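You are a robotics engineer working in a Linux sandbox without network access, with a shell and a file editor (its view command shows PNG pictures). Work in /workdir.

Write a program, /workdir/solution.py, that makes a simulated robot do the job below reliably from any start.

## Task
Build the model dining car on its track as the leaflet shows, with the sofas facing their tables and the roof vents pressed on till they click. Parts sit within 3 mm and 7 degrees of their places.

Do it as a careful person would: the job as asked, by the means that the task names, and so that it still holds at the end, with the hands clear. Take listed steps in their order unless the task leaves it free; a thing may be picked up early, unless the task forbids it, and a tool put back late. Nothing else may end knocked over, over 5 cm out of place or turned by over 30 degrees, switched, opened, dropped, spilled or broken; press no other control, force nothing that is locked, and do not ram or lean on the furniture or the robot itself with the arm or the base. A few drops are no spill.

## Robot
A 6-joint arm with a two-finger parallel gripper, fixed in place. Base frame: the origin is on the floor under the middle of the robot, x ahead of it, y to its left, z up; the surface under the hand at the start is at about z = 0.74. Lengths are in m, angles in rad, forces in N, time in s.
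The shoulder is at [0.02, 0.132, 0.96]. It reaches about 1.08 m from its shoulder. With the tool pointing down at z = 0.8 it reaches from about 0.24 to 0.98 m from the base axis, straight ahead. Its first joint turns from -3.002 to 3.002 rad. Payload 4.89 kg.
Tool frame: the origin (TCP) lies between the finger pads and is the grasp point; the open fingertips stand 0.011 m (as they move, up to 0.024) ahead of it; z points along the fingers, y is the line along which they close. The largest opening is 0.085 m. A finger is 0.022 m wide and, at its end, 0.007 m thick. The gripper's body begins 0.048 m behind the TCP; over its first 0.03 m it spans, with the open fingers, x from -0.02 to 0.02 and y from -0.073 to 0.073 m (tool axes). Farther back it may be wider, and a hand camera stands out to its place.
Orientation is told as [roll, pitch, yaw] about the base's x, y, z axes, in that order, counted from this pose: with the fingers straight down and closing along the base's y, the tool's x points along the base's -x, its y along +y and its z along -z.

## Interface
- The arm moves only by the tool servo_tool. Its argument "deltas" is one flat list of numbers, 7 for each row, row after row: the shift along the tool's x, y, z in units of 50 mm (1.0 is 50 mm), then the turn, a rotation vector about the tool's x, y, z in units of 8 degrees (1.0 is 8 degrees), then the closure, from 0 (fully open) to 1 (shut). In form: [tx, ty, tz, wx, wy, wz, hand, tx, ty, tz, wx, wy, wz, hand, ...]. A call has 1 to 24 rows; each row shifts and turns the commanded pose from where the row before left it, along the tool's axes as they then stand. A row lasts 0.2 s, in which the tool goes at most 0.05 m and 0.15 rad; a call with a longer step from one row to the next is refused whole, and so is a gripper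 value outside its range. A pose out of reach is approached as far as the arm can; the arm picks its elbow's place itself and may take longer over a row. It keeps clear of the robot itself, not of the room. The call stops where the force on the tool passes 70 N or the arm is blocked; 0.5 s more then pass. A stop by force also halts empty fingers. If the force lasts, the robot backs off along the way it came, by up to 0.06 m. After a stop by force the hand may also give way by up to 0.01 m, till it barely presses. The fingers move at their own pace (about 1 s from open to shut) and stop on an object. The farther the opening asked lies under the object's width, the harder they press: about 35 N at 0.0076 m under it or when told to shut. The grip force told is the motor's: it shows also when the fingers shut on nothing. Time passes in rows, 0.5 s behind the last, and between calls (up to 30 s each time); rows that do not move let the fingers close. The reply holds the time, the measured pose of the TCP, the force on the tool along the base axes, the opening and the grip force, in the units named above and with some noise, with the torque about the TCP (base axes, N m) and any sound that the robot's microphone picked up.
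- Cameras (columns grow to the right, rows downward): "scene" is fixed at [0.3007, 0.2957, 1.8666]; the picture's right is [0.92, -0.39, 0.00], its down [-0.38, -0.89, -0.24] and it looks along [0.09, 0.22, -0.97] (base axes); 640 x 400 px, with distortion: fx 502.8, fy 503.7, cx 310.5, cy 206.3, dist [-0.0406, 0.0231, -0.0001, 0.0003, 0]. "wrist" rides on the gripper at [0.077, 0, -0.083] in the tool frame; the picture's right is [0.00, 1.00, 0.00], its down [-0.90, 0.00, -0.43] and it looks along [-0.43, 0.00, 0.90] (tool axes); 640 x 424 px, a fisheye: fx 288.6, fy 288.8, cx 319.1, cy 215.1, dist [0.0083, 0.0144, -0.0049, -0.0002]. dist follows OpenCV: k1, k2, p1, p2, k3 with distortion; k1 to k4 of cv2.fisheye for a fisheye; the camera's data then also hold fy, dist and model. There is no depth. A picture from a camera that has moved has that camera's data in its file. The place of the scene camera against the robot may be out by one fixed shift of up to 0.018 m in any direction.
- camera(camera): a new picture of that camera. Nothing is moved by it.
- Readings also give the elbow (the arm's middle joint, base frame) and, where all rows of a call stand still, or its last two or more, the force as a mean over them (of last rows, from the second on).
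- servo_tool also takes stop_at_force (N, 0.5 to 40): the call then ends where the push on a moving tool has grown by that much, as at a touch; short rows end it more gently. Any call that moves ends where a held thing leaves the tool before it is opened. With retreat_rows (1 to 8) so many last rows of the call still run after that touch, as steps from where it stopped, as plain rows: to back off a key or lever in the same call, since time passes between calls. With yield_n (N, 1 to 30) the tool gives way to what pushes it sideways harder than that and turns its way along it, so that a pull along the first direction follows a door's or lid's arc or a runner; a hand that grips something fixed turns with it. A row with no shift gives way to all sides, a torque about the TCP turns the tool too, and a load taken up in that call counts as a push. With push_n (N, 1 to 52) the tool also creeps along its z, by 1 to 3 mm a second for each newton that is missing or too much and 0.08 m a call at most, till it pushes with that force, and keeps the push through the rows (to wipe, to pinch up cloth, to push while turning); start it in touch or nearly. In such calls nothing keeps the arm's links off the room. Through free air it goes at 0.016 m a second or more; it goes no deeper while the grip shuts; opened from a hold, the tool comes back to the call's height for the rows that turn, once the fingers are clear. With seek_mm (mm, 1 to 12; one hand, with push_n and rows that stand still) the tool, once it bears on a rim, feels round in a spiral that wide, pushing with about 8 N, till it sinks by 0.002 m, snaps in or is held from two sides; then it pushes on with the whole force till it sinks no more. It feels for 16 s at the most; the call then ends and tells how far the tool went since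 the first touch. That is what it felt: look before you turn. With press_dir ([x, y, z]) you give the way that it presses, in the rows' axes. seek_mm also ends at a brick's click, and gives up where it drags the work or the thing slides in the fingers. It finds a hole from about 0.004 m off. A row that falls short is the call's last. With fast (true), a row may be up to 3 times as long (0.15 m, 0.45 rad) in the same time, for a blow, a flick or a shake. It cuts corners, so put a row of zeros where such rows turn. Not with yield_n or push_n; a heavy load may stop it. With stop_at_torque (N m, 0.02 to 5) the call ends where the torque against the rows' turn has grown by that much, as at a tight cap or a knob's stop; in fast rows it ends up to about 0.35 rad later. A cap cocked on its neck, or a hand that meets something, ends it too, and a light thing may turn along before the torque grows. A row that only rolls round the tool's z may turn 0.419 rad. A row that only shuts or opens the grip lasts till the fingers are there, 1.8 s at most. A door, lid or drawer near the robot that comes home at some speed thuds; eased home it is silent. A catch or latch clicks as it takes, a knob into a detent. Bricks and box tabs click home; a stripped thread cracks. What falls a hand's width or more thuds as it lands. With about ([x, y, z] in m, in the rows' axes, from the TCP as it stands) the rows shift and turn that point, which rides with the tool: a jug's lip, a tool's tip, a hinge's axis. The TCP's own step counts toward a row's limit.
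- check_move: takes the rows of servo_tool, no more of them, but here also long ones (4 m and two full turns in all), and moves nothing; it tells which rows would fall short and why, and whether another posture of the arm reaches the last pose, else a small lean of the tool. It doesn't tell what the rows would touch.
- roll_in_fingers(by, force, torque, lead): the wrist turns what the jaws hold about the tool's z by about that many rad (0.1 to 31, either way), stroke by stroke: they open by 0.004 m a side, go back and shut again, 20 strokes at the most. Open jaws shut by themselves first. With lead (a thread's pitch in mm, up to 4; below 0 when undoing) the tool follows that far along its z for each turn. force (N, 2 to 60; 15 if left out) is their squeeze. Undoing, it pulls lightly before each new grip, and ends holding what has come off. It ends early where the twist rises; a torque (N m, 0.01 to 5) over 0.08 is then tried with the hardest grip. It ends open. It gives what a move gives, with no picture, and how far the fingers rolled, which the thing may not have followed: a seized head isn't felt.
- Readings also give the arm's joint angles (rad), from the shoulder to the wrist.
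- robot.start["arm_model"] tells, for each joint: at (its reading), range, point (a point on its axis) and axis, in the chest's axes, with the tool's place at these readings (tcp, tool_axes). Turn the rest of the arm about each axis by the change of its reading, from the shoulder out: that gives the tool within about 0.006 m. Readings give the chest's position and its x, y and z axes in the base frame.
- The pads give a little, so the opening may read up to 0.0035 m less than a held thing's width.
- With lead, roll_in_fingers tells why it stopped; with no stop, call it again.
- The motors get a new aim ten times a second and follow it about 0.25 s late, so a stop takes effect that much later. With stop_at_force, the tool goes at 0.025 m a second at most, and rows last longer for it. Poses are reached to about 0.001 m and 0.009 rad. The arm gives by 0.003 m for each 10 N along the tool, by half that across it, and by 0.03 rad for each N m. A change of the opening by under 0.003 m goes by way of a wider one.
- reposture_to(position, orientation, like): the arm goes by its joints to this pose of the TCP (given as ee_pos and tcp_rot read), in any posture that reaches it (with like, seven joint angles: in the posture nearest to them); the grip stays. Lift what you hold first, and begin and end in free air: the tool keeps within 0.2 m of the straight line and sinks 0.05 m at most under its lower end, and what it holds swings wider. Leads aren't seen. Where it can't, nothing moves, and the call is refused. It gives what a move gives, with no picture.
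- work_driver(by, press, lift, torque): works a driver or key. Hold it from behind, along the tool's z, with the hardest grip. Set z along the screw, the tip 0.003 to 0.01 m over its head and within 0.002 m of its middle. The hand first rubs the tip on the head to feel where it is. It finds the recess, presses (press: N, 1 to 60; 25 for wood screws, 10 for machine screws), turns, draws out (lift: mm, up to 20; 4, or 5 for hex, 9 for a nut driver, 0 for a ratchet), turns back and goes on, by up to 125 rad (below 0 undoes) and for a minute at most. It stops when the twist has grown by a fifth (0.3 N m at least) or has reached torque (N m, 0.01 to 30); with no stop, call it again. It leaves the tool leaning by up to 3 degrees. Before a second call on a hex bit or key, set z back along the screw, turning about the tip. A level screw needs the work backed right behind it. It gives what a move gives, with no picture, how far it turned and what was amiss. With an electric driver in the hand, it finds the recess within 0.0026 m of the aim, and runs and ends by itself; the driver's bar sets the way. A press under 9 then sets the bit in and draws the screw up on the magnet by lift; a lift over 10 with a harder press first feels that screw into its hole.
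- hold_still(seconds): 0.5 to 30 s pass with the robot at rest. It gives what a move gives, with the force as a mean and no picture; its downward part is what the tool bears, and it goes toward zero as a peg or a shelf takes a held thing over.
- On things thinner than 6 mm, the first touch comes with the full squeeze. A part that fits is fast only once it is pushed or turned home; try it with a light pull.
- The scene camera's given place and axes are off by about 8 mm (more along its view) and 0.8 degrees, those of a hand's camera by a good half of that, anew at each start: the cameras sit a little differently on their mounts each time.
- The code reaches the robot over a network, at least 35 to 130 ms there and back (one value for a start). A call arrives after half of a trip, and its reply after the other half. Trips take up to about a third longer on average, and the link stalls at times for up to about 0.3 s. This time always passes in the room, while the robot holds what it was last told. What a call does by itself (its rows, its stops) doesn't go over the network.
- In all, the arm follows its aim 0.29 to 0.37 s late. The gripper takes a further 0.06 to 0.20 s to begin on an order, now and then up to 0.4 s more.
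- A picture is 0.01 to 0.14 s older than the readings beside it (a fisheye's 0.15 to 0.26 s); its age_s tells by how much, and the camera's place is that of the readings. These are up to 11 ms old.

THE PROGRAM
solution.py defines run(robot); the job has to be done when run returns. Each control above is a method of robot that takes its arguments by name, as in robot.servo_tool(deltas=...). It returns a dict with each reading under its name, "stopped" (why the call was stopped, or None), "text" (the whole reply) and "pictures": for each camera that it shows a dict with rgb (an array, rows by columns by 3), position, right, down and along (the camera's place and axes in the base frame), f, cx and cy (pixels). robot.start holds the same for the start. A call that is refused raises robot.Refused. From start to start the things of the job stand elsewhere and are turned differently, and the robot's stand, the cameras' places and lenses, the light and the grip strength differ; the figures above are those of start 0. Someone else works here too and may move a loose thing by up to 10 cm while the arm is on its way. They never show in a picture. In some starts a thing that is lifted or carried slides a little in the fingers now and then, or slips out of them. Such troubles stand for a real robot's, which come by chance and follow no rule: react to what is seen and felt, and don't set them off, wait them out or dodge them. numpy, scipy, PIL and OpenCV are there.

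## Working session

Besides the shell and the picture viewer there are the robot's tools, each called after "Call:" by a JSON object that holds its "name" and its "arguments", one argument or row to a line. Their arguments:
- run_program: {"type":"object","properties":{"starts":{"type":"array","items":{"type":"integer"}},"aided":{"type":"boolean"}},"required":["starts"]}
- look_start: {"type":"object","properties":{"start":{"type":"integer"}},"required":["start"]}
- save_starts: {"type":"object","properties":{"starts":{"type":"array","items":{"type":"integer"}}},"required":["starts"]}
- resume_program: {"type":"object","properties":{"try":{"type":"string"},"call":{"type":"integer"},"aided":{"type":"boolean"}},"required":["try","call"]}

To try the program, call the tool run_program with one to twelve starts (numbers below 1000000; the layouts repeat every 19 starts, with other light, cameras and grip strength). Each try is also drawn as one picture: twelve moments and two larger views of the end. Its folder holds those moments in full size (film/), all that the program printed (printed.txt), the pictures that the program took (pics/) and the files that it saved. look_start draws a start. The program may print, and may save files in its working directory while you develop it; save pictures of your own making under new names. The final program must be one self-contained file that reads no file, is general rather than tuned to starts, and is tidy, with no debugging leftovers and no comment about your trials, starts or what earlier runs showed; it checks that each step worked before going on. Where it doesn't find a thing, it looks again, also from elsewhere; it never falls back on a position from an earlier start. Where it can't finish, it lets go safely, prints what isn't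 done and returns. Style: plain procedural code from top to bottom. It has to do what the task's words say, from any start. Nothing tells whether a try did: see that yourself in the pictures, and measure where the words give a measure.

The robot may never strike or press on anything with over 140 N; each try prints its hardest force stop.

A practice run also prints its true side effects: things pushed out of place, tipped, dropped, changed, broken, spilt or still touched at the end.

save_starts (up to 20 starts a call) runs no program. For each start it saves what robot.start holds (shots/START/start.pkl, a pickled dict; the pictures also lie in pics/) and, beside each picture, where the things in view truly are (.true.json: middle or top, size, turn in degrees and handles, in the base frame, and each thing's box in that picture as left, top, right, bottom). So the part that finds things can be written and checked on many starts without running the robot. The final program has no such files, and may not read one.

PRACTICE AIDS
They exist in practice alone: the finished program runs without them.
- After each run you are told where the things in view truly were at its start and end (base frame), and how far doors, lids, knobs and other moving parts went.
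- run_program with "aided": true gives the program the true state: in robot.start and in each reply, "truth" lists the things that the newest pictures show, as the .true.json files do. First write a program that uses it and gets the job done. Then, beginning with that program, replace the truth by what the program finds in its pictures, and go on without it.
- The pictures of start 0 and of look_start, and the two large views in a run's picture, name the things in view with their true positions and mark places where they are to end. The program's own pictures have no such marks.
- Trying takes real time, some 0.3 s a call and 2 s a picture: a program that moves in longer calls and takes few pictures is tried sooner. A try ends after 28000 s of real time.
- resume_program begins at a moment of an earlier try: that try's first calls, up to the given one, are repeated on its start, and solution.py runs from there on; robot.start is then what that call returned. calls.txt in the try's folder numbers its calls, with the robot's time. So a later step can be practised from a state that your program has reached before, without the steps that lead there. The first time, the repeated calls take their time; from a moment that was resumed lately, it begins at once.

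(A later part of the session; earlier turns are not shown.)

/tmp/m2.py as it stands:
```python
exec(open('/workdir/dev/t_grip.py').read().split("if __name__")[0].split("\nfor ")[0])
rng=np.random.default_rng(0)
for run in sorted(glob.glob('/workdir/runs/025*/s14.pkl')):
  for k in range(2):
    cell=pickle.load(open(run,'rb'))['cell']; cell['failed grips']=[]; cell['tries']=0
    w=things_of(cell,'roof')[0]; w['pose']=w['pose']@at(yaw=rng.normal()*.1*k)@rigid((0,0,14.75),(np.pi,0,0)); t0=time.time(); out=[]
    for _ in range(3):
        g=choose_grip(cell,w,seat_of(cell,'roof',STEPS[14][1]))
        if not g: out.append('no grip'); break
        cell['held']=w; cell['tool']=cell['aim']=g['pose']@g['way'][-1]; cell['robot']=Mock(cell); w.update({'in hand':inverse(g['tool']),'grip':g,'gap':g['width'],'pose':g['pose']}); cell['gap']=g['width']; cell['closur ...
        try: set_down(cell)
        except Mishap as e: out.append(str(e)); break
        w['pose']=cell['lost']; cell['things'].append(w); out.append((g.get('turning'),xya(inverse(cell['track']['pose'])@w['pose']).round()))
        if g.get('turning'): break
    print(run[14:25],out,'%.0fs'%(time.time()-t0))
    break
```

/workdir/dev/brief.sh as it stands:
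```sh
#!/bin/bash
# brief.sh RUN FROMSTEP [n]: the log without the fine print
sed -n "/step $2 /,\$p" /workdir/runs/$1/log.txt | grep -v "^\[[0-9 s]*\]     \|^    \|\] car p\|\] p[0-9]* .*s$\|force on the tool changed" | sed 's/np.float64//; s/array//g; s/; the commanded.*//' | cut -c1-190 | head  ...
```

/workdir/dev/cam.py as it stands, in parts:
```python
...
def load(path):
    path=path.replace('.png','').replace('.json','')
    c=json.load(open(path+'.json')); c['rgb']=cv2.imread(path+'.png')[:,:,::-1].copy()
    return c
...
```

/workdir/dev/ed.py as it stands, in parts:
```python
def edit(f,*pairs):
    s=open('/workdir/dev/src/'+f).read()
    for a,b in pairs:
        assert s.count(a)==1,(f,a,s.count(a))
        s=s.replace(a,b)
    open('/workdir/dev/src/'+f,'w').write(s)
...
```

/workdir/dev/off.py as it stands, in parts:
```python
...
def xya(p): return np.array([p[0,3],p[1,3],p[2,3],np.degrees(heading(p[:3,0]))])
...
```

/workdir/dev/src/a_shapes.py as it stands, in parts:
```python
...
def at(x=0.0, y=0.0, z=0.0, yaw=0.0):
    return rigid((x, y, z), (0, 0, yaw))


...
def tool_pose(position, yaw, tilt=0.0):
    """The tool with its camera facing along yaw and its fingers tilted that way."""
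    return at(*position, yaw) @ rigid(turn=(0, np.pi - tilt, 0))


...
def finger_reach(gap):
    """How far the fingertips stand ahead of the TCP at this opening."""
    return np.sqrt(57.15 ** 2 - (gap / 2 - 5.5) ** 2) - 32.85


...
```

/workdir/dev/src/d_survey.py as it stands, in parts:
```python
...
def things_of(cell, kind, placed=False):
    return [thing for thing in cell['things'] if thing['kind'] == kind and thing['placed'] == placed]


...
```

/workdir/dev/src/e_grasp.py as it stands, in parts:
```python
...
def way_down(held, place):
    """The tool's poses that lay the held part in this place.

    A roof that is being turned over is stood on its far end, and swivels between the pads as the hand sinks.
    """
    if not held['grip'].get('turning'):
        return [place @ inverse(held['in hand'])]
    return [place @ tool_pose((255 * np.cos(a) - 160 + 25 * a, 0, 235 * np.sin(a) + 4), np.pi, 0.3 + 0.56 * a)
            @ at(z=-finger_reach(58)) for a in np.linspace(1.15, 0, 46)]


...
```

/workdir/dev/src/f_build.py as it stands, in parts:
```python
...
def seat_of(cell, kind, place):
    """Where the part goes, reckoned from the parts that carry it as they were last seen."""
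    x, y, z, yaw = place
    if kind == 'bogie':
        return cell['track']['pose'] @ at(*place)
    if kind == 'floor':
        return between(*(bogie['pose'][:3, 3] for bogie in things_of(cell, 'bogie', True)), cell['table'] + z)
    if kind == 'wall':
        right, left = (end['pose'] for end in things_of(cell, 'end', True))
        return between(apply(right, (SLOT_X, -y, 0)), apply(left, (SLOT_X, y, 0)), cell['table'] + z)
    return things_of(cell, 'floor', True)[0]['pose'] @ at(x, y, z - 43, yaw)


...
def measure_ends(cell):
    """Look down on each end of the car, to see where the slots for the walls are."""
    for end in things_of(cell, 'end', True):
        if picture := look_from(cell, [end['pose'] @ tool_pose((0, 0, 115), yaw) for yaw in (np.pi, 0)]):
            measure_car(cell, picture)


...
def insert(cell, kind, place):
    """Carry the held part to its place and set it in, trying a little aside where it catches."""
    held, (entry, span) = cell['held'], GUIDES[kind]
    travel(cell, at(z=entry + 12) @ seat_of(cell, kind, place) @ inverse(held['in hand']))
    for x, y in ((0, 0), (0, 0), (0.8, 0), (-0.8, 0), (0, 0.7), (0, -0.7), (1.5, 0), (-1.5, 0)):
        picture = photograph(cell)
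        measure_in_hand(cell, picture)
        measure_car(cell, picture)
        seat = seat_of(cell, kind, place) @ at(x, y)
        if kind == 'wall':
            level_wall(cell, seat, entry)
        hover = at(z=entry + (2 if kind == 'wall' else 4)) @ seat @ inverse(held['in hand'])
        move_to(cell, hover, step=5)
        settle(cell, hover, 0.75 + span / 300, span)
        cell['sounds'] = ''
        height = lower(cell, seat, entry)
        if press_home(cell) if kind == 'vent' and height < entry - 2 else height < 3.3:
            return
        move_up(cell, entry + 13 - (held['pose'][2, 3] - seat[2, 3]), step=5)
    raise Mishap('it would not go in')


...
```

```bash
cd /workdir; for s in 49 50; do echo == $s; dev/brief.sh 029_start$s 14 48; done
```

```text
== 49
[388 835s] ===== step 14 FLIP
[391 842s] found roof [518.35 463.74 740.32 129.43] tilt 0 TRUE d [-1.3 -0.7  0.3] yaw -51.0 tilt 0
[391 842s] grip of 2 0.0s ('SHIFT', [-51.0, -60.0], 58, 69, ([111.69,   0.  ,  20.88]), 'cost -19.3', 'stretch 611')
[399 860s] pick p083 gap 57.8 F [ 0.15 -0.06  0.21] [ 0.18  0.    0.32  0.   -2.    0.  ] TRUE d [-0.8 -0.8  0.3] yaw -51.0 tilt 0
[403 878s]   at [526.67 471.74 989.2  -45.53] [-225.   54.] F [ 0.  -0.2 -2.4] gap 57.8 True
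[405 881s]   at [562.67 435.74 959.9  -44.78] [-225.   47.] F [-2.1  0.   5.7] gap 57.8 False
[405 881s] ARC STOPPED
[406 882s]   at [563.37 435.34 959.1  -44.84] [-225.   47.] F [-0.2 -0.2  1.2] gap 57.8 False
[407 884s] SOUND thud
[407 884s]   at [563.47 435.34 959.1  -44.84] [-225.   47.] F [ 0.28  0.07 -0.27] gap 67.2 True
[408 886s]   at [591.57 408.64 997.1  -44.84] [-225.   47.] F [-0.19 -0.21 -0.06] gap 67.2 True
[408 886s] set down [524.79 473.25 858.76 -44.35] tilt 108 track [ 86.12 139.9  118.43]
[409 886s] ===== step 14 roof (0, 0, 103, 0) real 1048
[420 911s] LOCATE p084-087 38s [534.68 463.5  740.32 -45.03] -> (([521.43, 479.43, 755.09, -44.16]), 'tilt 180', (1.773321197985844), 'TRUE d [-0.4 -0.4 -0.7] yaw -44.0 tilt 180')
[420 911s] found roof [521.43 479.43 755.09 -44.16] tilt 180 TRUE d [-0.4 -0.4 -0.7] yaw -44.0 tilt 180
[420 911s] grip of 224 0.1s ('SHIFT', [-44.0, -60.0], 58, 69, ([111.69,  -0.  ,  -7.33]), 'cost -19.2', 'stretch 656')
[427 943s] pick p088 gap 57.9 F [0.04 0.01 0.2 ] [-0.1   0.   -0.42 -0.    1.   -0.  ] TRUE d [-1.  -0.5 -0.7] yaw -44.0 tilt 180
[429 952s]   at [543.17 455.34 991.6  135.19] [-45.  54.] F [ 0.18  0.14 -1.22] gap 57.9 True
[431 955s]   at [505.67 491.94 960.6  135.02] [-45.  47.] F [-0.8  0.8  8.4] gap 57.9 False
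[431 955s] ARC STOPPED
[432 956s]   at [505.47 492.44 960.1  135.02] [-45.  48.] F [ 0.1 -0.9  0.1] gap 57.9 False
[433 957s] SOUND thud
[433 957s]   at [505.37 492.54 960.1  135.02] [-45.  48.] F [-0.05 -0.23 -0.21] gap 67.0 True
[434 960s]   at [477.67 521.84 998.8  135.02] [-45.  48.] F [-0.15 -0.04  0.22] gap 67.0 True
[434 960s] set down [534.29 463.65 856.29 135.02] tilt 72 track [ 99.62 139.83 115.97]
[444 983s] LOCATE p089-092 33s [534.68 463.5  740.32 134.97] -> (([533.88, 464.15, 740.32, -45.04]), 'tilt 0', (1.9898604495655217), 'TRUE d [-0.9 -0.1  0.3] yaw 135.0 tilt 0')
[444 983s] found roof [533.88 464.15 740.32 -45.04] tilt 0 TRUE d [-0.9 -0.1  0.3] yaw 135.0 tilt 0
[444 983s] grip of 20 0.1s ('fit', [-45.0, 0.0], 58, 69, ([ 0.  ,  0.  , 21.24]), 'cost 1.4', 'stretch 551')
[455 1016s] pick p093 gap 58.1 F [-0.13  0.09  0.2 ] [-0.21  0.   -0.67  0.    2.    0.  ] TRUE d [ 0.  -0.   0.3] yaw 135.0 tilt 0
[458 1021s] in hand p094 [-0.01  0.12 -0.08 -0.02  0.34 -2.83] gap 58.1  TRUE d [ 0.6  -0.75 -0.04] tilt 0
[459 1023s] hover [ 0.19 -0.44 27.78  0.01  0.34  0.01] TRUE d [-0.8 -0.3 -0.5] yaw 135.0 tilt 0
[465 1038s] lower -> -0.02
[468 1041s] CHECK p095 roof True vs seat [ 0.15 -0.78  0.66] TRUE d [-0.6 -1.1 -0.7] yaw 135.0 tilt 0
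[468 1041s] ===== step 15 vent (137.5, 0, 118, 0) real 1219
[472 1048s] found vent [472.5   89.18 740.32  -4.18] tilt 0 TRUE d [-0.5 -0.2 -0.8] yaw -162.0 tilt 0
[472 1048s] grip of 24 0.0s ('fit', [-4.0, 0.0], 17, 28, ([ 0.  ,  0.  , 26.72]), 'cost 0.0', 'stretch 304')
[479 1059s] pick p097 gap 16.8 F [-0.04 -0.03  0.09] [0.86 0.   0.16 0.   1.   0.  ] TRUE d [-0.2 -0.2  0.2] yaw -162.0 tilt 0
[482 1068s] in hand p098 [ 0.04  0.05  0.   -0.03  0.02  0.  ] gap 16.8  TRUE d [-0.17  0.92  0.02] tilt 0
[483 1070s] hover [-0.72  0.23 12.9   1.97  0.98 -2.37] TRUE d [-1.  -0.6 -0.7] yaw -22.0 tilt 0
[488 1079s] SOUND snap
[488 1079s] lower -> 0.70
[488 1079s] lower -> 1.00
[490 1083s] ===== step 16 vent (-137.5, 0, 118, 0) real 1275
[493 1090s] found vent [500.67  59.07 740.32  -6.14] tilt 0 TRUE d [-0.7 -0.1 -0.8] yaw 8.0 tilt 0
[493 1090s] grip of 24 0.0s ('fit', [-6.0, -0.0], 17, 28, ([ 0.  ,  0.  , 26.72]), 'cost 0.1', 'stretch 328')
[500 1100s] pick p100 gap 16.7 F [-0.17  0.1   0.01] [0.41 0.   0.06 0.   0.01 0.  ] TRUE d [-0.6 -1.1  0.2] yaw 8.0 tilt 0
[503 1108s] in hand p101 [ 0.02  0.05  0.   -0.03  0.01  0.01] gap 16.7  TRUE d [ 0.43 -0.61  0.06] tilt 1
[506 1113s] hover [ 0.12  0.34 11.9  -1.97  3.02 -2.8 ] TRUE d [-1.2  0.1 -0.7] yaw -31.0 tilt 1
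== 50
[432 943s] ===== step 14 FLIP
[435 950s] found roof [601.77 596.11 740.69 139.35] tilt 0 TRUE d [-0.8 -1.1 -0.1] yaw 139.0 tilt 0
[435 950s] grip of 2 0.0s ('SHIFT', [-41.0, -60.0], 58, 69, ([111.69,   0.  ,  20.88]), 'cost -19.3', 'stretch 792')
[445 972s] pick p090 gap 57.9 F [-0.08  0.05  0.14] [ 0.28  0.   -0.66  0.   -2.    0.  ] TRUE d [-0.4 -0.6 -0.1] yaw 139.0 tilt 0
[448 989s]   at [596.92 611.71 989.9  -45.3 ] [-225.   54.] F [-0.09  0.15 -1.3 ] gap 57.9 True
[449 990s]   at [595.92 612.21 990.7  -45.3 ] [-225.   54.] F [-0.15  0.12 -1.13] gap 57.9 True
[451 994s]   at [633.12 578.31 960.6  -45.07] [-225.   47.] F [-0.5  0.3  6.2] gap 57.9 False
[451 994s] ARC STOPPED
[452 995s]   at [633.52 577.41 959.8  -45.07] [-225.   47.] F [-0.6  0.4  0. ] gap 57.9 False
[453 996s]   at [634.02 577.01 959.3  -45.07] [-225.   47.] F [ 0.13  0.08 -0.03] gap 67.0 True
[454 998s]   at [662.42 549.01 996.5  -45.07] [-225.   47.] F [-0.04  0.14  0.24] gap 67.0 True
[454 998s] set down [595.72 614.99 860.05 -44.74] tilt 108 track [ 86.6  140.83 119.36]
[455 998s] ===== step 14 roof (0, 0, 103, 0) real 1199
[465 1024s] LOCATE p091-094 38s [604.6  604.93 740.69 -45.04] -> (([593.37, 619.22, 755.46, 135.09]), 'tilt 180', (1.9636262490368557), 'TRUE d [-0.4 -0.2 -1.1] yaw 135.0 tilt 180')
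[465 1024s] found roof [593.37 619.22 755.46 135.09] tilt 180 TRUE d [-0.4 -0.2 -1.1] yaw 135.0 tilt 180
[465 1024s] grip of 224 0.1s ('SHIFT', [-45.0, -60.0], 58, 69, ([111.69,  -0.  ,  -7.33]), 'cost -19.0', 'stretch 767')
[475 1060s] pick p095 gap 58.1 F [ 0.   -0.19  0.31] [ 0.04  0.   -0.11 -0.   -1.01 -0.  ] TRUE d [-0.1  0.2 -1.1] yaw 135.0 tilt 180
[477 1068s]   at [598.12 610.81 990.8  134.79] [-45.  54.] F [ 0.1   0.14 -1.22] gap 58.1 True
[479 1072s]   at [561.82 646.41 960.9  134.79] [-45.  48.] F [-0.7  0.2  7.4] gap 58.1 False
[479 1072s] ARC STOPPED
[480 1073s]   at [561.52 646.41 960.6  134.79] [-45.  48.] F [0.4 0.1 0.4] gap 58.1 False
[481 1075s]   at [561.32 646.51 960.4  134.79] [-45.  48.] F [-0.11  0.34 -0.14] gap 67.3 True
[482 1077s] SOUND thud
[482 1077s]   at [532.62 675.11 997.2  134.79] [-45.  48.] F [-0.41 -0.08  0.18] gap 67.3 True
[482 1077s] set down [590.66 617.48 856.56 135.28] tilt 72 track [ 81.27 139.01 115.87]
[493 1101s] LOCATE p096-099 34s [590.47 619.08 740.69 134.96] -> (([597.99, 609.16, 740.69, 134.79]), 'tilt 0', (1.9701070311192381), 'TRUE d [ 0.  -0.2 -0.1] yaw -45.0 tilt 0')
[493 1101s] found roof [597.99 609.16 740.69 134.79] tilt 0 TRUE d [ 0.  -0.2 -0.1] yaw -45.0 tilt 0
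[493 1101s] grip of 20 0.2s ('fit', [-45.0, 0.0], 58, 69, ([ 0.  ,  0.  , 21.24]), 'cost 1.5', 'stretch 703')
[502 1133s] pick p100 gap 58.2 F [ 0.01 -0.02  0.09] [-0.02  0.   -0.44  0.    2.    0.  ] TRUE d [ 0.8 -0.4 -0.1] yaw -45.0 tilt 0
[503 1136s] STOPPED stopped in row 13: the held thing left the tool
[503 1136s] MISHAP roof it slipped out of the fingers (next t19) tool [565.12 602.11 878.   172.44] line ['insert', 'insert', 'travel', 'g', 'g', 'follow', 'note_reading', 'note_reading']
[513 1159s] LOCATE p101-104 36s [565.14 602.15 857.19 172.44] -> (([576.85, 645.82, 740.69, -45.25]), 'tilt 0', (1.9203448510476968), 'TRUE d [-0.8 -0.8 -0.1] yaw -45.0 tilt 0')
[513 1159s] found roof [576.85 645.82 740.69 -45.25] tilt 0 TRUE d [-0.8 -0.8 -0.1] yaw -45.0 tilt 0
[513 1159s] grip of 20 0.1s ('fit', [-45.0, 0.0], 58, 69, ([ 0.  ,  0.  , 21.24]), 'cost 1.5', 'stretch 718')
[521 1187s] pick p105 gap 57.9 F [-0.06  0.01  0.33] [-0.43  0.   -0.44  0.    1.99  0.  ] TRUE d [-0.6 -0.6 -0.1] yaw -45.0 tilt 0
[523 1192s] in hand p106 [-0.    0.17 -0.04 -0.09  1.6  -2.81] gap 57.9  TRUE d [ 0.5  -0.69  0.95] tilt 0
[526 1197s] hover [-0.03 -0.35 27.24 -1.91  3.6  -1.32] TRUE d [-0.7 -0.2 -0.3] yaw -45.0 tilt 0
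[534 1215s] lower -> -0.06
[537 1219s] CHECK p107 roof True vs seat [-0.03 -0.12 -0.18] TRUE d [-0.7 -0.3 -1.1] yaw -45.0 tilt 0
[537 1219s] ===== step 15 vent (137.5, 0, 118, 0) real 1449
[541 1226s] found vent [581.31 303.56 740.69   0.16] tilt 0 TRUE d [-0.3 -0.6 -1.1] yaw 17.0 tilt 0
[541 1226s] grip of 24 0.0s ('fit', [30.0, 0.0], 17, 28, ([ 0.  ,  0.  , 26.72]), 'cost 0.2', 'stretch 491')
[548 1238s] pick p109 gap 16.6 F [-0.1  -0.01 -0.11] [ 0.26  0.   -0.72  0.   -0.    0.  ] TRUE d [-0.3 -1.  -0.1] yaw 17.0 tilt 0
[552 1246s] in hand p110 [ 0.16  0.07  0.   -0.04  0.14  0.  ] gap 16.6  TRUE d [0.56 0.67 0.32] tilt 0
[554 1250s] hover [ 0.68 -0.2  11.7   1.97 -4.14  1.47] TRUE d [ 0.4 -0.8 -0.8] yaw 122.0 tilt 0
[558 1257s] lower -> 6.10
[560 1262s] SOUND snap
[560 1262s] lower -> 1.00
```

```bash
cd /workdir; for s in 51 52; do echo == $s; dev/brief.sh 029_start$s 14 60 | grep -v "  at \["; done; ls runs/029_start49 | grep flip
```

```text
== 51
[364 866s] ===== step 14 FLIP
[367 873s] found roof [596.45 579.2  740.58 139.09] tilt 0 TRUE d [-1.5 -0.2  0. ] yaw -41.0 tilt 0
[367 873s] grip of 2 0.2s ('SHIFT', [-41.0, -60.0], 58, 69, ([111.69,   0.  ,  20.88]), 'cost -19.3', 'stretch 779')
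[376 893s] pick p084 gap 57.9 F [ 0.1  -0.18 -0.03] [-0.09  0.   -0.26  0.   -1.    0.  ] TRUE d [-0.3  1.2  0. ] yaw -41.0 tilt 0
[381 914s] ARC STOPPED
[384 918s] set down [398.62 415.27 858.57 -44.51] tilt 107 track [ -12.3  -139.67  117.99]
[385 918s] ===== step 14 roof (0, 0, 103, 0) real 1048
[395 944s] LOCATE p085-088 38s [407.08 406.34 740.58 -45.02] -> (([394.8 , 421.34, 755.35, -44.52]), 'tilt 180', (1.8499929290428117), 'TRUE d [-0.8  0.7 -1. ] yaw -45.0 tilt 180')
[395 944s] found roof [394.8  421.34 755.35 -44.52] tilt 180 TRUE d [-0.8  0.7 -1. ] yaw -45.0 tilt 180
[395 944s] grip of 224 0.1s ('SHIFT', [-45.0, -60.0], 58, 69, ([111.69,  -0.  ,  -7.33]), 'cost -19.2', 'stretch 515')
[404 978s] pick p089 gap 58.0 F [ 0.   -0.16  0.21] [ 0.6   0.    0.09 -0.   -3.   -0.  ] TRUE d [-0.9  0.5  0. ] yaw -45.0 tilt 180
[408 990s] ARC STOPPED
[410 993s] SOUND thud
[411 995s] set down [391.32 421.47 854.21 135.02] tilt 72 track [ -21.84 -140.46  113.63]
[422 1020s] LOCATE p090-093 34s [392.95 420.49 740.58 134.98] -> (([402.1 , 417.51, 740.58, -48.04]), 'tilt 0', (2.0313625672496363), 'TRUE d [-0.1 -0.5  0. ] yaw 132.0 tilt 0')
[422 1020s] found roof [402.1  417.51 740.58 -48.04] tilt 0 TRUE d [-0.1 -0.5  0. ] yaw 132.0 tilt 0
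[422 1020s] grip of 20 0.0s ('fit', [-48.0, 0.0], 58, 69, ([ 0.  ,  0.  , 21.24]), 'cost 1.5', 'stretch 425')
[429 1048s] pick p094 gap 57.9 F [ 0.02 -0.25  0.3 ] [ 0.31  0.    1.18  0.   -0.    0.  ] TRUE d [-0.7  0.7  0. ] yaw 132.0 tilt 0
[431 1052s] in hand p095 [-0.    0.2  -0.06 -0.21  0.78 -1.61] gap 57.9  TRUE d [ 1.83 -0.18  1.17] tilt 0
[432 1054s] hover [ 0.09 -0.3  27.36 -3.79 -1.22  1.34] TRUE d [-1.   0.9 -0.3] yaw 135.0 tilt 0
[439 1071s] lower -> 0.16
[442 1075s] CHECK p096 roof True vs seat [-0.2 -0.5 -0. ] TRUE d [-0.7  0.8 -1. ] yaw 135.0 tilt 0
[442 1075s] ===== step 15 vent (137.5, 0, 118, 0) real 1217
[445 1081s] found vent [601.54 270.82 740.58  -2.55] tilt 0 TRUE d [ 83.5 -38.8  -1. ] yaw 31.0 tilt 0
[445 1081s] grip of 24 0.1s ('fit', [27.0, 0.0], 17, 28, ([ 0.  ,  0.  , 26.72]), 'cost 0.2', 'stretch 493')
[451 1091s] pick p098 gap 16.4 F [ 0.13 -0.15  0.09] [ 0.65  0.   -0.2   0.   -0.    0.  ] TRUE d [-0.6 -0.1 -0. ] yaw 59.0 tilt 0
[454 1099s] in hand p099 [-0.17  0.1  -0.   -0.05 -0.17  0.01] gap 16.4  TRUE d [-0.35 -0.08  0.9 ] tilt 0
[455 1101s] hover [ 0.39 -0.54 11.8   1.95  2.16 -3.49] TRUE d [-0.2  0.1 -0.8] yaw 166.0 tilt 0
[457 1107s] SOUND snap
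[457 1107s] lower -> 0.50
[457 1107s] lower -> 1.00
[459 1110s] ===== step 16 vent (-137.5, 0, 118, 0) real 1260
[462 1117s] found vent [685.39 231.87 740.58   5.49] tilt 0 TRUE d [-0.4  0.1 -1. ] yaw 31.0 tilt 0
[462 1117s] grip of 24 0.0s ('fit', [5.0, 0.0], 17, 28, ([ 0.  ,  0.  , 26.72]), 'cost 0.1', 'stretch 556')
[468 1127s] pick p101 gap 16.7 F [-0.19  0.2   0.09] [-0.21  0.    0.1   0.   -0.    0.  ] TRUE d [-0.4 -0.2 -0. ] yaw 31.0 tilt 0
[471 1135s] in hand p102 [ 0.06  0.08  0.   -0.05  0.04  0.  ] gap 16.7  TRUE d [ 0.34 -0.51  0.74] tilt 0
[472 1137s] hover [ 0.12  0.35 12.    3.05  0.04 -4.18] TRUE d [-0.5  0.2 -1. ] yaw -20.0 tilt 0
[474 1143s] SOUND snap
[474 1143s] lower -> 0.80
[474 1143s] lower -> 1.00
[477 1148s] fix [-3.44 -5.98  5.5   0.78  6.05 -5.4 ] [0.5  0.06 0.  ] [ 76.88   0.01 -83.22] table 740.58 real 1301
== 52
[361 824s] ===== step 14 FLIP
[364 830s] found roof [555.62 485.14 740.61 134.94] tilt 0 TRUE d [-0.6 -1.1  0. ] yaw -45.0 tilt 0
[364 830s] grip of 2 0.1s ('SHIFT', [-45.0, -60.0], 58, 69, ([111.69,   0.  ,  20.88]), 'cost -19.4', 'stretch 685')
[371 848s] pick p082 gap 57.7 F [-0.08  0.    0.04] [-0.83  0.   -0.02  0.   -1.    0.  ] TRUE d [-1.  -0.6  0. ] yaw -45.0 tilt 0
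[372 853s] STOPPED stopped in row 18: the held thing left the tool
[372 853s] FLIP MISHAP it slipped out of the fingers
[372 853s] ===== step 14 roof (0, 0, 103, 0) real 976
[383 880s] LOCATE p083-086 40s [527.16 440.5  909.27 -13.14] -> (([576.7 , 416.73, 749.15, -38.54]), 'tilt 17', (1.8461303659231008), 'TRUE d [-0.  -0.4 -0.2] yaw -39.0 tilt 17')
[383 880s] found roof [576.7  416.73 749.15 -38.54] tilt 17 TRUE d [-0.  -0.4 -0.2] yaw -39.0 tilt 17
[383 880s] grip of 20 0.0s None
[383 880s] grip of 77 0.0s None
[383 880s] way out [21.21 21.21  0.  ]
[388 911s] DRAGGED roof [576.7  416.73 749.15 -38.54] -> [597.92 437.95 749.15 -38.54] 23s
[397 933s] LOCATE p087-090 34s [597.92 437.95 749.15 -38.54] -> (([591.04, 431.66, 740.61, 142.72]), 'tilt 0', (1.887983687892569), 'TRUE d [-0.  -0.7  0. ] yaw -37.0 tilt 0')
[397 933s] found roof [591.04 431.66 740.61 142.72] tilt 0 TRUE d [-0.  -0.7  0. ] yaw -37.0 tilt 0
[397 933s] grip of 20 0.1s ('fit', [-37.0, -0.0], 58, 69, ([ 0.  ,  0.  , 21.24]), 'cost 1.1', 'stretch 573')
[404 961s] pick p091 gap 58.0 F [ 0.16 -0.01  0.11] [-0.14  0.    0.64  0.   -2.    0.  ] TRUE d [-0.  -0.6  0. ] yaw -37.0 tilt 0
[407 971s] in hand p092 [ 0.    0.28 -0.02 -0.13  0.25  1.45] gap 58.0  TRUE d [-1.12 -0.    0.42] tilt 0
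[408 974s] hover [-0.26  0.28 27.42  3.88 -1.26 -3.35] TRUE d [-0.5  0.2 -0.4] yaw 135.0 tilt 0
[411 979s] lower -> 22.62
[413 981s] in hand p093 [ 0.    0.01 -0.02  0.02 -0.26  0.05] gap 58.0  TRUE d [-1.19  0.82  0.48] tilt 0
[414 983s] hover [-0.33  0.32 27.34  2.9  -0.99 -2.4 ] TRUE d [-1.5  0.1 -0.3] yaw 135.0 tilt 0
[417 989s] lower -> 22.74
[419 991s] in hand p094 [ 0.   -0.   -0.02  0.02 -0.26  0.02] gap 58.0  TRUE d [-1.26  0.88  0.3 ] tilt 0
[420 993s] hover [ 0.11 -0.21 26.96 -5.07 -2.75  6.56] TRUE d [-1.   0.3  0. ] yaw 135.0 tilt 0
[427 1008s] lower -> 11.96
[429 1010s] in hand p095 [ 0.11  0.02 -0.41  0.01 69.44  0.26] gap 58.0  TRUE d [-1.79  0.38  1.06] tilt 5
[430 1012s] hover [-0.45  0.11 26.46  3.92 -1.16  4.05] TRUE d [-1.7  1.6 -0.5] yaw 135.0 tilt 0
[433 1018s] lower -> 23.26
[435 1020s] in hand p096 [-0.   -0.   -0.    0.01  0.32  0.17] gap 58.0  TRUE d [-1.7   0.68  1.28] tilt 0
[436 1022s] hover [-0.03 -0.   26.96 -5.08 -2.49 -4.52] TRUE d [-2.  1. -1.] yaw 135.0 tilt 0
[439 1028s] lower -> 23.16
[441 1029s] in hand p097 [ 0.   -0.    0.    0.   -0.34  0.05] gap 58.0  TRUE d [-1.56  0.7   1.29] tilt 0
[444 1034s] hover [-0.26  0.23 27.46  2.91 -1.15  3.9 ] TRUE d [-2.   1.7 -0.5] yaw 135.0 tilt 0
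[447 1040s] lower -> 23.16
[449 1042s] in hand p098 [-0.    0.   -0.   -0.    0.11 -0.02] gap 58.0  TRUE d [-2.26  0.23  0.87] tilt 0
[453 1048s] hover [ 0.86 -0.09 26.86  3.91 -1.25  3.85] TRUE d [-2.1  1.3 -0.9] yaw 135.0 tilt 0
[459 1064s] lower -> 0.26
[462 1068s] CHECK p099 roof True vs seat [-0.35  0.23 -0.73] TRUE d [-0.2 -0.6 -1. ] yaw 135.0 tilt 0
[462 1068s] ===== step 15 vent (137.5, 0, 118, 0) real 1266
[465 1075s] found vent [557.14 171.34 740.61  -0.33] tilt 0 TRUE d [-0.1 -0.3 -1.1] yaw -171.0 tilt 0
[465 1075s] grip of 24 0.0s ('fit', [-0.0, 0.0], 17, 28, ([ 0.  ,  0.  , 26.72]), 'cost 0.1', 'stretch 411')
[473 1087s] pick p101 gap 16.7 F [ 0.14 -0.06  0.02] [-0.36  0.    0.57  0.    3.    0.  ] TRUE d [-0.2  0.4 -0.1] yaw -171.0 tilt 0
[476 1096s] in hand p102 [-0.06  0.15 -0.   -0.09 -0.07 -0.01] gap 16.7  TRUE d [0.37 0.9  0.84] tilt 1
[477 1098s] hover [-0.29 -0.08 11.7  -0.08 -2.93  1.45] TRUE d [-0.8  0.  -0.8] yaw -35.0 tilt 1
[480 1106s] SOUND snap
[480 1106s] lower -> 0.40
[480 1106s] lower -> 1.00
[482 1109s] ===== step 16 vent (-137.5, 0, 118, 0) real 1317
[486 1118s] found vent [722.3  171.98 740.61   3.38] tilt 0 TRUE d [-190.3  165.   117.9] yaw -35.0 tilt 0
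[486 1118s] grip of 24 0.0s ('fit', [3.0, 0.0], 17, 28, ([ 0.  ,  0.  , 26.72]), 'cost 0.0', 'stretch 573')
[492 1128s] pick p104 gap 16.9 F [-0.18 -0.06 -0.05] [-0.1   0.    0.07  0.   -4.    0.  ] TRUE d [-190.4  164.7  117.9] yaw -35.0 tilt 0
[495 1137s] in hand p105 [-0.09  0.11 -0.   -0.06 -0.1  -0.  ] gap 16.9  TRUE d [-275.65   -1.69   17.69] tilt 0
[496 1139s] hover [ 0.38 -0.32 11.5  -3.93 -0.1   1.68] TRUE d [ 194.3 -194.7  -11.6] yaw -35.0 tilt 0
[498 1145s] SOUND snap
flip01.png
flip02.png
flip03.png
flip04.png
```

```bash
cd /workdir; python - <<'E'
import cv2,numpy as np,glob
fs=sorted(glob.glob('runs/029_start49/flip*.png'))+sorted(glob.glob('runs/029_start50/flip*.png'))
print(fs)
ims=[cv2.resize(cv2.imread(f)[0:300,200:640],None,fx=1.1,fy=1.1) for f in fs][:6]
while len(ims)%3: ims.append(ims[0]*0)
cv2.imwrite('/tmp/a.png',np.vstack([np.hstack(ims[i:i+3]) for i in range(0,len(ims),3)]))
E
grep -n "ARC STOPPED" -B4 runs/029_start49/log.txt | cut -c1-220
```

```text
['runs/029_start49/flip01.png', 'runs/029_start49/flip02.png', 'runs/029_start49/flip03.png', 'runs/029_start49/flip04.png', 'runs/029_start50/flip01.png', 'runs/029_start50/flip02.png', 'runs/029_start50/flip03.png', 'runs/029_start50/flip04.png']
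265-[391 842s] grip of 2 0.0s ('SHIFT', [-51.0, -60.0], 58, 69, array([111.69,   0.  ,  20.88]), 'cost -19.3', 'stretch 611')
266-[399 860s] pick p083 gap 57.8 F [ 0.15 -0.06  0.21] [ 0.18  0.    0.32  0.   -2.    0.  ] TRUE d [-0.8 -0.8  0.3] yaw -51.0 tilt 0
267-[403 878s]   at [526.67 471.74 989.2  -45.53] [-225.   54.] F [ 0.  -0.2 -2.4] gap 57.8 True
268-[405 881s]   at [562.67 435.74 959.9  -44.78] [-225.   47.] F [-2.1  0.   5.7] gap 57.8 False
269:[405 881s] ARC STOPPED
--
282-[420 911s] grip of 224 0.1s ('SHIFT', [-44.0, -60.0], 58, 69, array([111.69,  -0.  ,  -7.33]), 'cost -19.2', 'stretch 656')
283-[427 943s] pick p088 gap 57.9 F [0.04 0.01 0.2 ] [-0.1   0.   -0.42 -0.    1.   -0.  ] TRUE d [-1.  -0.5 -0.7] yaw -44.0 tilt 180
284-[429 952s]   at [543.17 455.34 991.6  135.19] [-45.  54.] F [ 0.18  0.14 -1.22] gap 57.9 True
285-[431 955s]   at [505.67 491.94 960.6  135.02] [-45.  47.] F [-0.8  0.8  8.4] gap 57.9 False
286:[431 955s] ARC STOPPED
```

View /tmp/a.png

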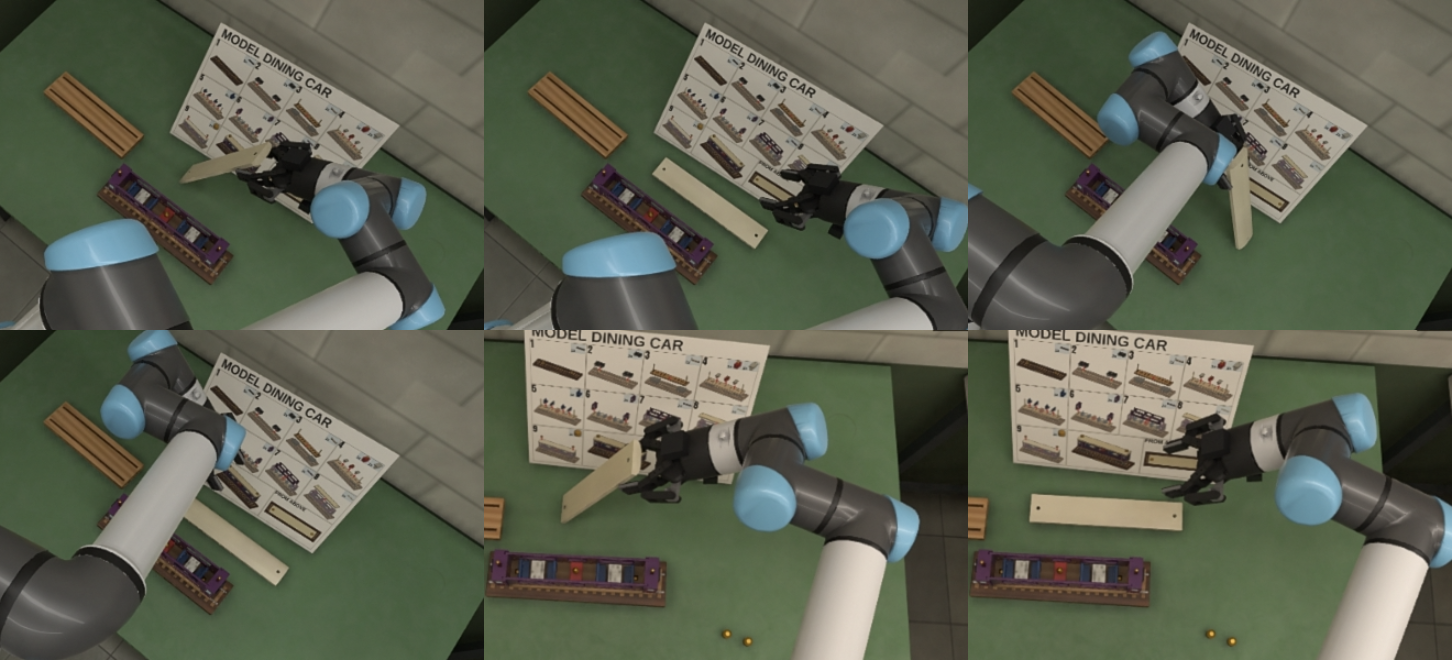

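```bash
cd /workdir; sed -n '/step 14 roof/,/step 15/p' runs/029_start52/log.txt | grep -v "  at \[" | grep "car p\|in hand\|hover\|lower\|CHECK" | cut -c1-170; python - <<'E'
import pickle,glob,numpy as np
exec(open('/workdir/dev/off.py').read())
for n in (80,86,92,93,94,95,96,97,98,99):
    d=pickle.load(open(f'/workdir/runs/029_start52/p{n:03d}.pkl','rb'))
    f=things_of(d['cell'],'floor',True)[0]['pose']
    print(n,xya(f).round(2),[(t['name'],t['centre'],t['yaw']) for t in d['truth'] if 'floor' in t['name'] or 'roof' in t['name'] and 'vent' not in t['name']])
E
```

```text
[407 971s] in hand p092 [ 0.    0.28 -0.02 -0.13  0.25  1.45] gap 58.0  TRUE d [-1.12 -0.    0.42] tilt 0
[407 971s] car p092
[408 974s] hover [-0.26  0.28 27.42  3.88 -1.26 -3.35] TRUE d [-0.5  0.2 -0.4] yaw 135.0 tilt 0
[411 979s] lower -> 22.62
[413 981s] in hand p093 [ 0.    0.01 -0.02  0.02 -0.26  0.05] gap 58.0  TRUE d [-1.19  0.82  0.48] tilt 0
[413 981s] car p093
[414 983s] hover [-0.33  0.32 27.34  2.9  -0.99 -2.4 ] TRUE d [-1.5  0.1 -0.3] yaw 135.0 tilt 0
[417 989s] lower -> 22.74
[419 991s] in hand p094 [ 0.   -0.   -0.02  0.02 -0.26  0.02] gap 58.0  TRUE d [-1.26  0.88  0.3 ] tilt 0
[419 991s] car p094
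[420 993s] hover [ 0.11 -0.21 26.96 -5.07 -2.75  6.56] TRUE d [-1.   0.3  0. ] yaw 135.0 tilt 0
[427 1008s] lower -> 11.96
[429 1010s] in hand p095 [ 0.11  0.02 -0.41  0.01 69.44  0.26] gap 58.0  TRUE d [-1.79  0.38  1.06] tilt 5
[429 1010s] car p095
[430 1012s] hover [-0.45  0.11 26.46  3.92 -1.16  4.05] TRUE d [-1.7  1.6 -0.5] yaw 135.0 tilt 0
[433 1018s] lower -> 23.26
[435 1020s] in hand p096 [-0.   -0.   -0.    0.01  0.32  0.17] gap 58.0  TRUE d [-1.7   0.68  1.28] tilt 0
[435 1020s] car p096
[436 1022s] hover [-0.03 -0.   26.96 -5.08 -2.49 -4.52] TRUE d [-2.  1. -1.] yaw 135.0 tilt 0
[439 1028s] lower -> 23.16
[441 1029s] in hand p097 [ 0.   -0.    0.    0.   -0.34  0.05] gap 58.0  TRUE d [-1.56  0.7   1.29] tilt 0
[441 1029s] car p097
[444 1034s] hover [-0.26  0.23 27.46  2.91 -1.15  3.9 ] TRUE d [-2.   1.7 -0.5] yaw 135.0 tilt 0
[447 1040s] lower -> 23.16
[449 1042s] in hand p098 [-0.    0.   -0.   -0.    0.11 -0.02] gap 58.0  TRUE d [-2.26  0.23  0.87] tilt 0
[449 1042s] car p098
[453 1048s] hover [ 0.86 -0.09 26.86  3.91 -1.25  3.85] TRUE d [-2.1  1.3 -0.9] yaw 135.0 tilt 0
[459 1064s] lower -> 0.26
[462 1068s] car p099 floor [ 0.   -0.31  1.83]
[462 1068s] CHECK p099 roof True vs seat [-0.35  0.23 -0.73] TRUE d [-0.2 -0.6 -1. ] yaw 135.0 tilt 0
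80 [435.61 435.53 783.61 -44.99] [('carriage floor', [0.435, 0.435, 0.824], 135.0), ('carriage roof', [0.555, 0.484, 0.748], -45.0)]
86 [435.53 435.42 783.61 -45.13] [('carriage floor', [0.434, 0.434, 0.824], 135.0), ('carriage roof', [0.578, 0.418, 0.756], -39.0)]
92 [435.53 435.42 783.61 -45.13] [('carriage floor', [0.434, 0.434, 0.824], 135.0), ('carriage roof', [0.434, 0.436, 0.886], 135.0)]
93 [435.53 435.42 783.61 -45.13] [('carriage floor', [0.434, 0.434, 0.824], 135.0), ('carriage roof', [0.434, 0.436, 0.887], 135.0)]
94 [435.53 435.42 783.61 -45.13] [('carriage floor', [0.434, 0.434, 0.824], 135.0), ('carriage roof', [0.434, 0.436, 0.887], 135.0)]
95 [435.53 435.42 783.61 -45.13] [('carriage floor', [0.434, 0.434, 0.824], 135.0), ('carriage roof', [0.435, 0.435, 0.886], 135.0)]
96 [435.53 435.42 783.61 -45.13] [('carriage floor', [0.434, 0.434, 0.824], 135.0), ('carriage roof', [0.433, 0.437, 0.886], 135.0)]
97 [435.53 435.42 783.61 -45.13] [('carriage floor', [0.434, 0.434, 0.824], 135.0), ('carriage roof', [0.434, 0.437, 0.886], 135.0)]
98 [435.53 435.42 783.61 -45.13] [('carriage floor', [0.434, 0.434, 0.824], 135.0), ('carriage roof', [0.433, 0.436, 0.887], 135.0)]
99 [435.53 435.42 783.61 -45.13] [('carriage floor', [0.435, 0.434, 0.824], 135.0), ('carriage roof', [0.435, 0.435, 0.85], 135.0)]
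```

```bash
cd /workdir/dev; python - <<'E'
from ed import *
edit('src/e_grasp.py',("""    return [place @ tool_pose((255 * np.cos(a) - 160 + 25 * a, 0, 235 * np.sin(a) + 4), np.pi, 0.3 + 0.56 * a)
            @ at(z=-finger_reach(58)) for a in np.linspace(1.15, 0, 46)]""",
"""    return [place @ tool_pose((248 * np.cos(a) - 153 - 40 * a, 0, 240 * np.sin(a) + 4), np.pi, 0.3 + 1.25 * a)
            @ at(z=-finger_reach(58)) for a in np.linspace(0.8, 0, 46)]"""))
edit('src/f_build.py',("    if kind == 'wall':\n        measure_ends(cell)","    if kind in ('wall', 'roof'):\n        measure_ends(cell)"),
 ("to see where the slots for the walls are.","to see where the slots for the walls and the rods for the roof are."),
 ("else height < 3.3:","else abs(height) < 3.3:"))
E
cat ed.py; ./make.sh; sed -i 's/025\*/025*/' /tmp/m2.py; OMP_NUM_THREADS=1 timeout 560 python /tmp/m2.py 2>&1 | cut -c1-200
```

```text
def edit(f,*pairs):
    s=open('/workdir/dev/src/'+f).read()
    for a,b in pairs:
        assert s.count(a)==1,(f,a,s.count(a))
        s=s.replace(a,b)
    open('/workdir/dev/src/'+f,'w').write(s)
def between(f,a,b,new):
    s=open('/workdir/dev/src/'+f).read(); i=s.index(a); j=s.index(b,i) if b else len(s)
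    open('/workdir/dev/src/'+f,'w').write(s[:i]+new+s[j:])
1807 /workdir/solution.py
025_start39 [(True, array([ 40., 140.,   0., 180.]))] 2s
025_start40 [(True, array([ 20., 160.,   0., 180.]))] 1s
025_start41 [(True, array([  60., -140.,    0.,    0.]))] 1s
025_start42 [(None, array([ 60., 140.,  15., 180.])), (True, array([ 60., 140.,   0.,  -0.]))] 3s
025_start43 [(True, array([ 60., 120.,  -0.,  -0.]))] 1s
025_start44 [(True, array([ 40., 140.,   0.,  -0.]))] 1s
025_start45 [(True, array([100., 140.,   0.,   0.]))] 1s
025_start46 [(True, array([ 20., 120.,   0.,  -0.]))] 1s
025_start47 [(True, array([  60.,  120.,    0., -180.]))] 2s
025_start48 [(True, array([-40., 120.,   0.,  -0.]))] 1s
025_start57 [(True, array([ 20., 120.,   0., 180.]))] 2sTraceback (most recent call last):
  File "<stdin>", line 2, in <module>
  File "/workdir/dev/ed.py", line 2, in edit
    s=open('/workdir/dev/src/'+f).read()
      ~~~~^^^^^^^^^^^^^^^^^^^^^^^
FileNotFoundError: [Errno 2] No such file or directory: '/workdir/dev/src/src/e_grasp.py'
```

```bash
cd /workdir/dev; python - <<'E'
from ed import *
edit('e_grasp.py',("""    return [place @ tool_pose((255 * np.cos(a) - 160 + 25 * a, 0, 235 * np.sin(a) + 4), np.pi, 0.3 + 0.56 * a)
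            @ at(z=-finger_reach(58)) for a in np.linspace(1.15, 0, 46)]""",
"""    return [place @ tool_pose((248 * np.cos(a) - 153 - 40 * a, 0, 240 * np.sin(a) + 4), np.pi, 0.3 + 1.25 * a)
            @ at(z=-finger_reach(58)) for a in np.linspace(0.8, 0, 46)]"""))
edit('f_build.py',("    if kind == 'wall':\n        measure_ends(cell)","    if kind in ('wall', 'roof'):\n        measure_ends(cell)"),
 ("to see where the slots for the walls are.","to see where the slots for the walls and the rods for the roof are."),
 ("else height < 3.3:","else abs(height) < 3.3:"))
E
./make.sh; OMP_NUM_THREADS=1 timeout 560 python /tmp/m2.py 2>&1 | cut -c1-200
./make.sh resume 029_start49 s14; sed -n '/^_sd0/,/^def install/p' x_flip.py | head -n -1 > /tmp/x.py; sed -n '/^def _snap/,/^def _flip/p' x_flip.py | head -n -1 >> /tmp/x.py; cat /tmp/x.py >> ../solution.py; python -m py_compile ../solution.py
```

```text
1807 /workdir/solution.py
025_start39 [(True, array([ 40., 140.,   0., 180.]))] 1s
025_start40 [(True, array([ 20., 160.,   0., 180.]))] 1s
025_start41 [(True, array([  60., -140.,    0.,    0.]))] 1s
025_start42 [(None, array([ 60., 140.,  15., 180.])), (True, array([ 60., 140.,   0.,  -0.]))] 3s
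025_start43 [(True, array([ 60., 120.,  -0.,  -0.]))] 1s
025_start44 [(True, array([ 40., 140.,   0.,  -0.]))] 2s
025_start45 [(True, array([100., 140.,   0.,   0.]))] 2s
025_start46 [(True, array([ 20., 120.,   0.,  -0.]))] 2s
025_start47 [(True, array([  60.,  120.,    0., -180.]))] 2s
025_start48 [(True, array([-40., 120.,   0.,  -0.]))] 2s
025_start57 [(True, array([ 20., 120.,   0., 180.]))] 2s
resume at call 409
1808 /workdir/solution.py
```

Call:
{"name": "resume_program", "arguments": {
  "try": "029_start49",
  "call": 409,
  "aided": true
}}

```text
start 49: the program ran to its end; ended at 1067 s after 77 calls; force stops 0; side effects: none; picture: runs/030_start49/film.png
truly, at the start (base frame, m): bogie middle [-0.013, 0.617, 0.755], turned 167.0 degrees; bogie middle [0.429, 0.19, 0.755], turned -57.0 degrees; carriage floor middle [0.252, 0.407, 0.781], turned -48.0 degrees; model sofa middle [0.106, 0.671, 0.754], turned 94.0 degrees; model sofa middle [0.186, 0.628, 0.754], turned 116.0 degrees; model sofa middle [0.706, 0.232, 0.754], turned -93.0 degrees; model sofa middle [0.621, 0.079, 0.754], turned 73.0 degrees; model table middle [0.385, 0.792, 0.75], turned 159.0 degrees; model table middle [0.115, 0.578, 0.75], turned 49.0 degrees; model counter middle [0.145, 0.405, 0.759], turned -101.0 degrees; carriage end middle [0.631, 0.259, 0.765], turned 62.0 degrees; carriage end middle [0.522, 0.14, 0.765], turned -31.0 degrees; window wall middle [0.198, 0.734, 0.771], turned -48.0 degrees; window wall middle [0.235, 0.767, 0.771], turned -48.0 degrees; carriage roof middle [0.517, 0.463, 0.748], turned -51.0 degrees; roof vent middle [0.472, 0.089, 0.747], turned -162.0 degrees
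truly, at the end (base frame, m): carriage floor middle [0.364, 0.436, 0.824], turned -45.0 degrees; carriage end middle [0.463, 0.338, 0.818], turned -45.0 degrees; carriage end middle [0.266, 0.535, 0.818], turned 136.0 degrees; window wall middle [0.348, 0.42, 0.818], turned 135.0 degrees; carriage roof middle [0.365, 0.437, 0.85], turned 135.0 degrees; roof vent middle [0.462, 0.339, 0.866], turned -22.0 degrees; roof vent middle [0.267, 0.533, 0.866], turned -33.0 degrees; track plinth middle [0.364, 0.435, 0.756], turned -45.0 degrees; slotted rack middle [0.217, 0.75, 0.75], turned -48.0 degrees; leaflet middle [0.631, 0.617, 0.873], turned -41.0 degrees
The roof: the arm did not get to where it had to go.
The dining car is built.
```

```bash
cd /workdir; dev/brief.sh 030_start49 14 30; ls runs/030_start49/flip*
```

```text
[409 0s] ===== step 14 roof (0, 0, 103, 0) real 822
[410 888s] MISHAP roof the arm did not get to where it had to go (next t02) tool [273.37 532.04 907.6  -45.3 ] line ['measure_ends', 'look_from', 'travel']
[425 922s] LOCATE p086-089 43s [534.68 463.5  740.32 -45.03] -> (([517.84, 463.75, 740.32, 129.33]), 'tilt 0', (1.975428426612299), 'TRUE d [-0.8 -0.8  0.3] yaw -51.0 tilt 0')
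[425 922s] found roof [517.84 463.75 740.32 129.33] tilt 0 TRUE d [-0.8 -0.8  0.3] yaw -51.0 tilt 0
[425 922s] grip of 20 0.3s ('fit', [-51.0, 0.0], 58, 69, ([ 0.  ,  0.  , 21.24]), 'cost 1.5', 'stretch 540')
[433 957s] pick p090 gap 58.1 F [ 0.03 -0.08 -0.06] [ 0.08  0.   -0.57  0.   -2.    0.  ] TRUE d [-0.1  0.5  0.3] yaw -51.0 tilt 0
[436 967s] in hand p091 [ 0.    0.2  -0.06 -0.08  0.19 -1.06] gap 58.1  TRUE d [0.22 0.79 0.57] tilt 0
[439 972s] hover [ 0.39 -0.05 27.06 -0.08 -0.19  3.57] TRUE d [-0.2 -0.4  0.2] yaw 135.0 tilt 0
[445 986s] lower -> 0.06
[448 989s] CHECK p092 roof True vs seat [0.1  0.78 0.32] TRUE d [-0.6 -0.2 -0.7] yaw 135.0 tilt 0
[448 989s] ===== step 15 vent (137.5, 0, 118, 0) real 965
[451 996s] found vent [472.29  89.11 740.32  -3.89] tilt 0 TRUE d [-0.3 -0.1 -0.8] yaw -162.0 tilt 0
[451 996s] grip of 24 0.1s ('fit', [-4.0, 0.0], 17, 28, ([ 0.  ,  0.  , 26.72]), 'cost 0.0', 'stretch 304')
[457 1006s] pick p094 gap 17.0 F [0.09 0.08 0.07] [-0.46  0.   -0.54  0.   -4.    0.  ] TRUE d [-0.4 -1.1  0.2] yaw -162.0 tilt 0
[460 1015s] in hand p095 [ 0.01  0.1   0.   -0.05 -0.01 -0.01] gap 17.0  TRUE d [-0.53  1.35  0.36] tilt 0
[461 1017s] hover [-0.68  0.13 12.5   1.95  1.    0.2 ] TRUE d [-0.2 -0.8 -0.3] yaw -22.0 tilt 0
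[463 1023s] SOUND snap
[463 1023s] lower -> 0.30
[463 1023s] lower -> 1.00
[465 1026s] ===== step 16 vent (-137.5, 0, 118, 0) real 1019
[468 1033s] found vent [500.46  59.15 740.32  -2.78] tilt 0 TRUE d [-0.5 -0.1 -0.8] yaw 8.0 tilt 0
[468 1033s] grip of 24 0.0s ('fit', [-3.0, 0.0], 17, 28, ([ 0.  ,  0.  , 26.72]), 'cost 0.1', 'stretch 327')
[474 1043s] pick p097 gap 16.7 F [0.2  0.12 0.33] [-0.39  0.   -0.44  0.   -0.01  0.  ] TRUE d [-0.8 -0.1  0.2] yaw 9.0 tilt 0
[477 1051s] in hand p098 [ 0.06  0.06  0.   -0.03  0.04 -0.  ] gap 16.7  TRUE d [ 0.47 -0.82 -0.01] tilt 0
[480 1056s] hover [ 0.11 -0.66 11.8  -6.96  2.05 -3.42] TRUE d [-0.8 -0.3  0.4] yaw -33.0 tilt 1
[483 1062s] SOUND snap
[483 1062s] lower -> 0.30
[483 1062s] lower -> 1.00
[486 1067s] fix [ 1.61  0.88  7.09  6.85  5.43 11.7 ] [0.57 0.34 0.  ] [ 76.81   0.04 -83.22] table 740.32 real 1076ls: cannot access 'runs/030_start49/flip*': No such file or directory
```

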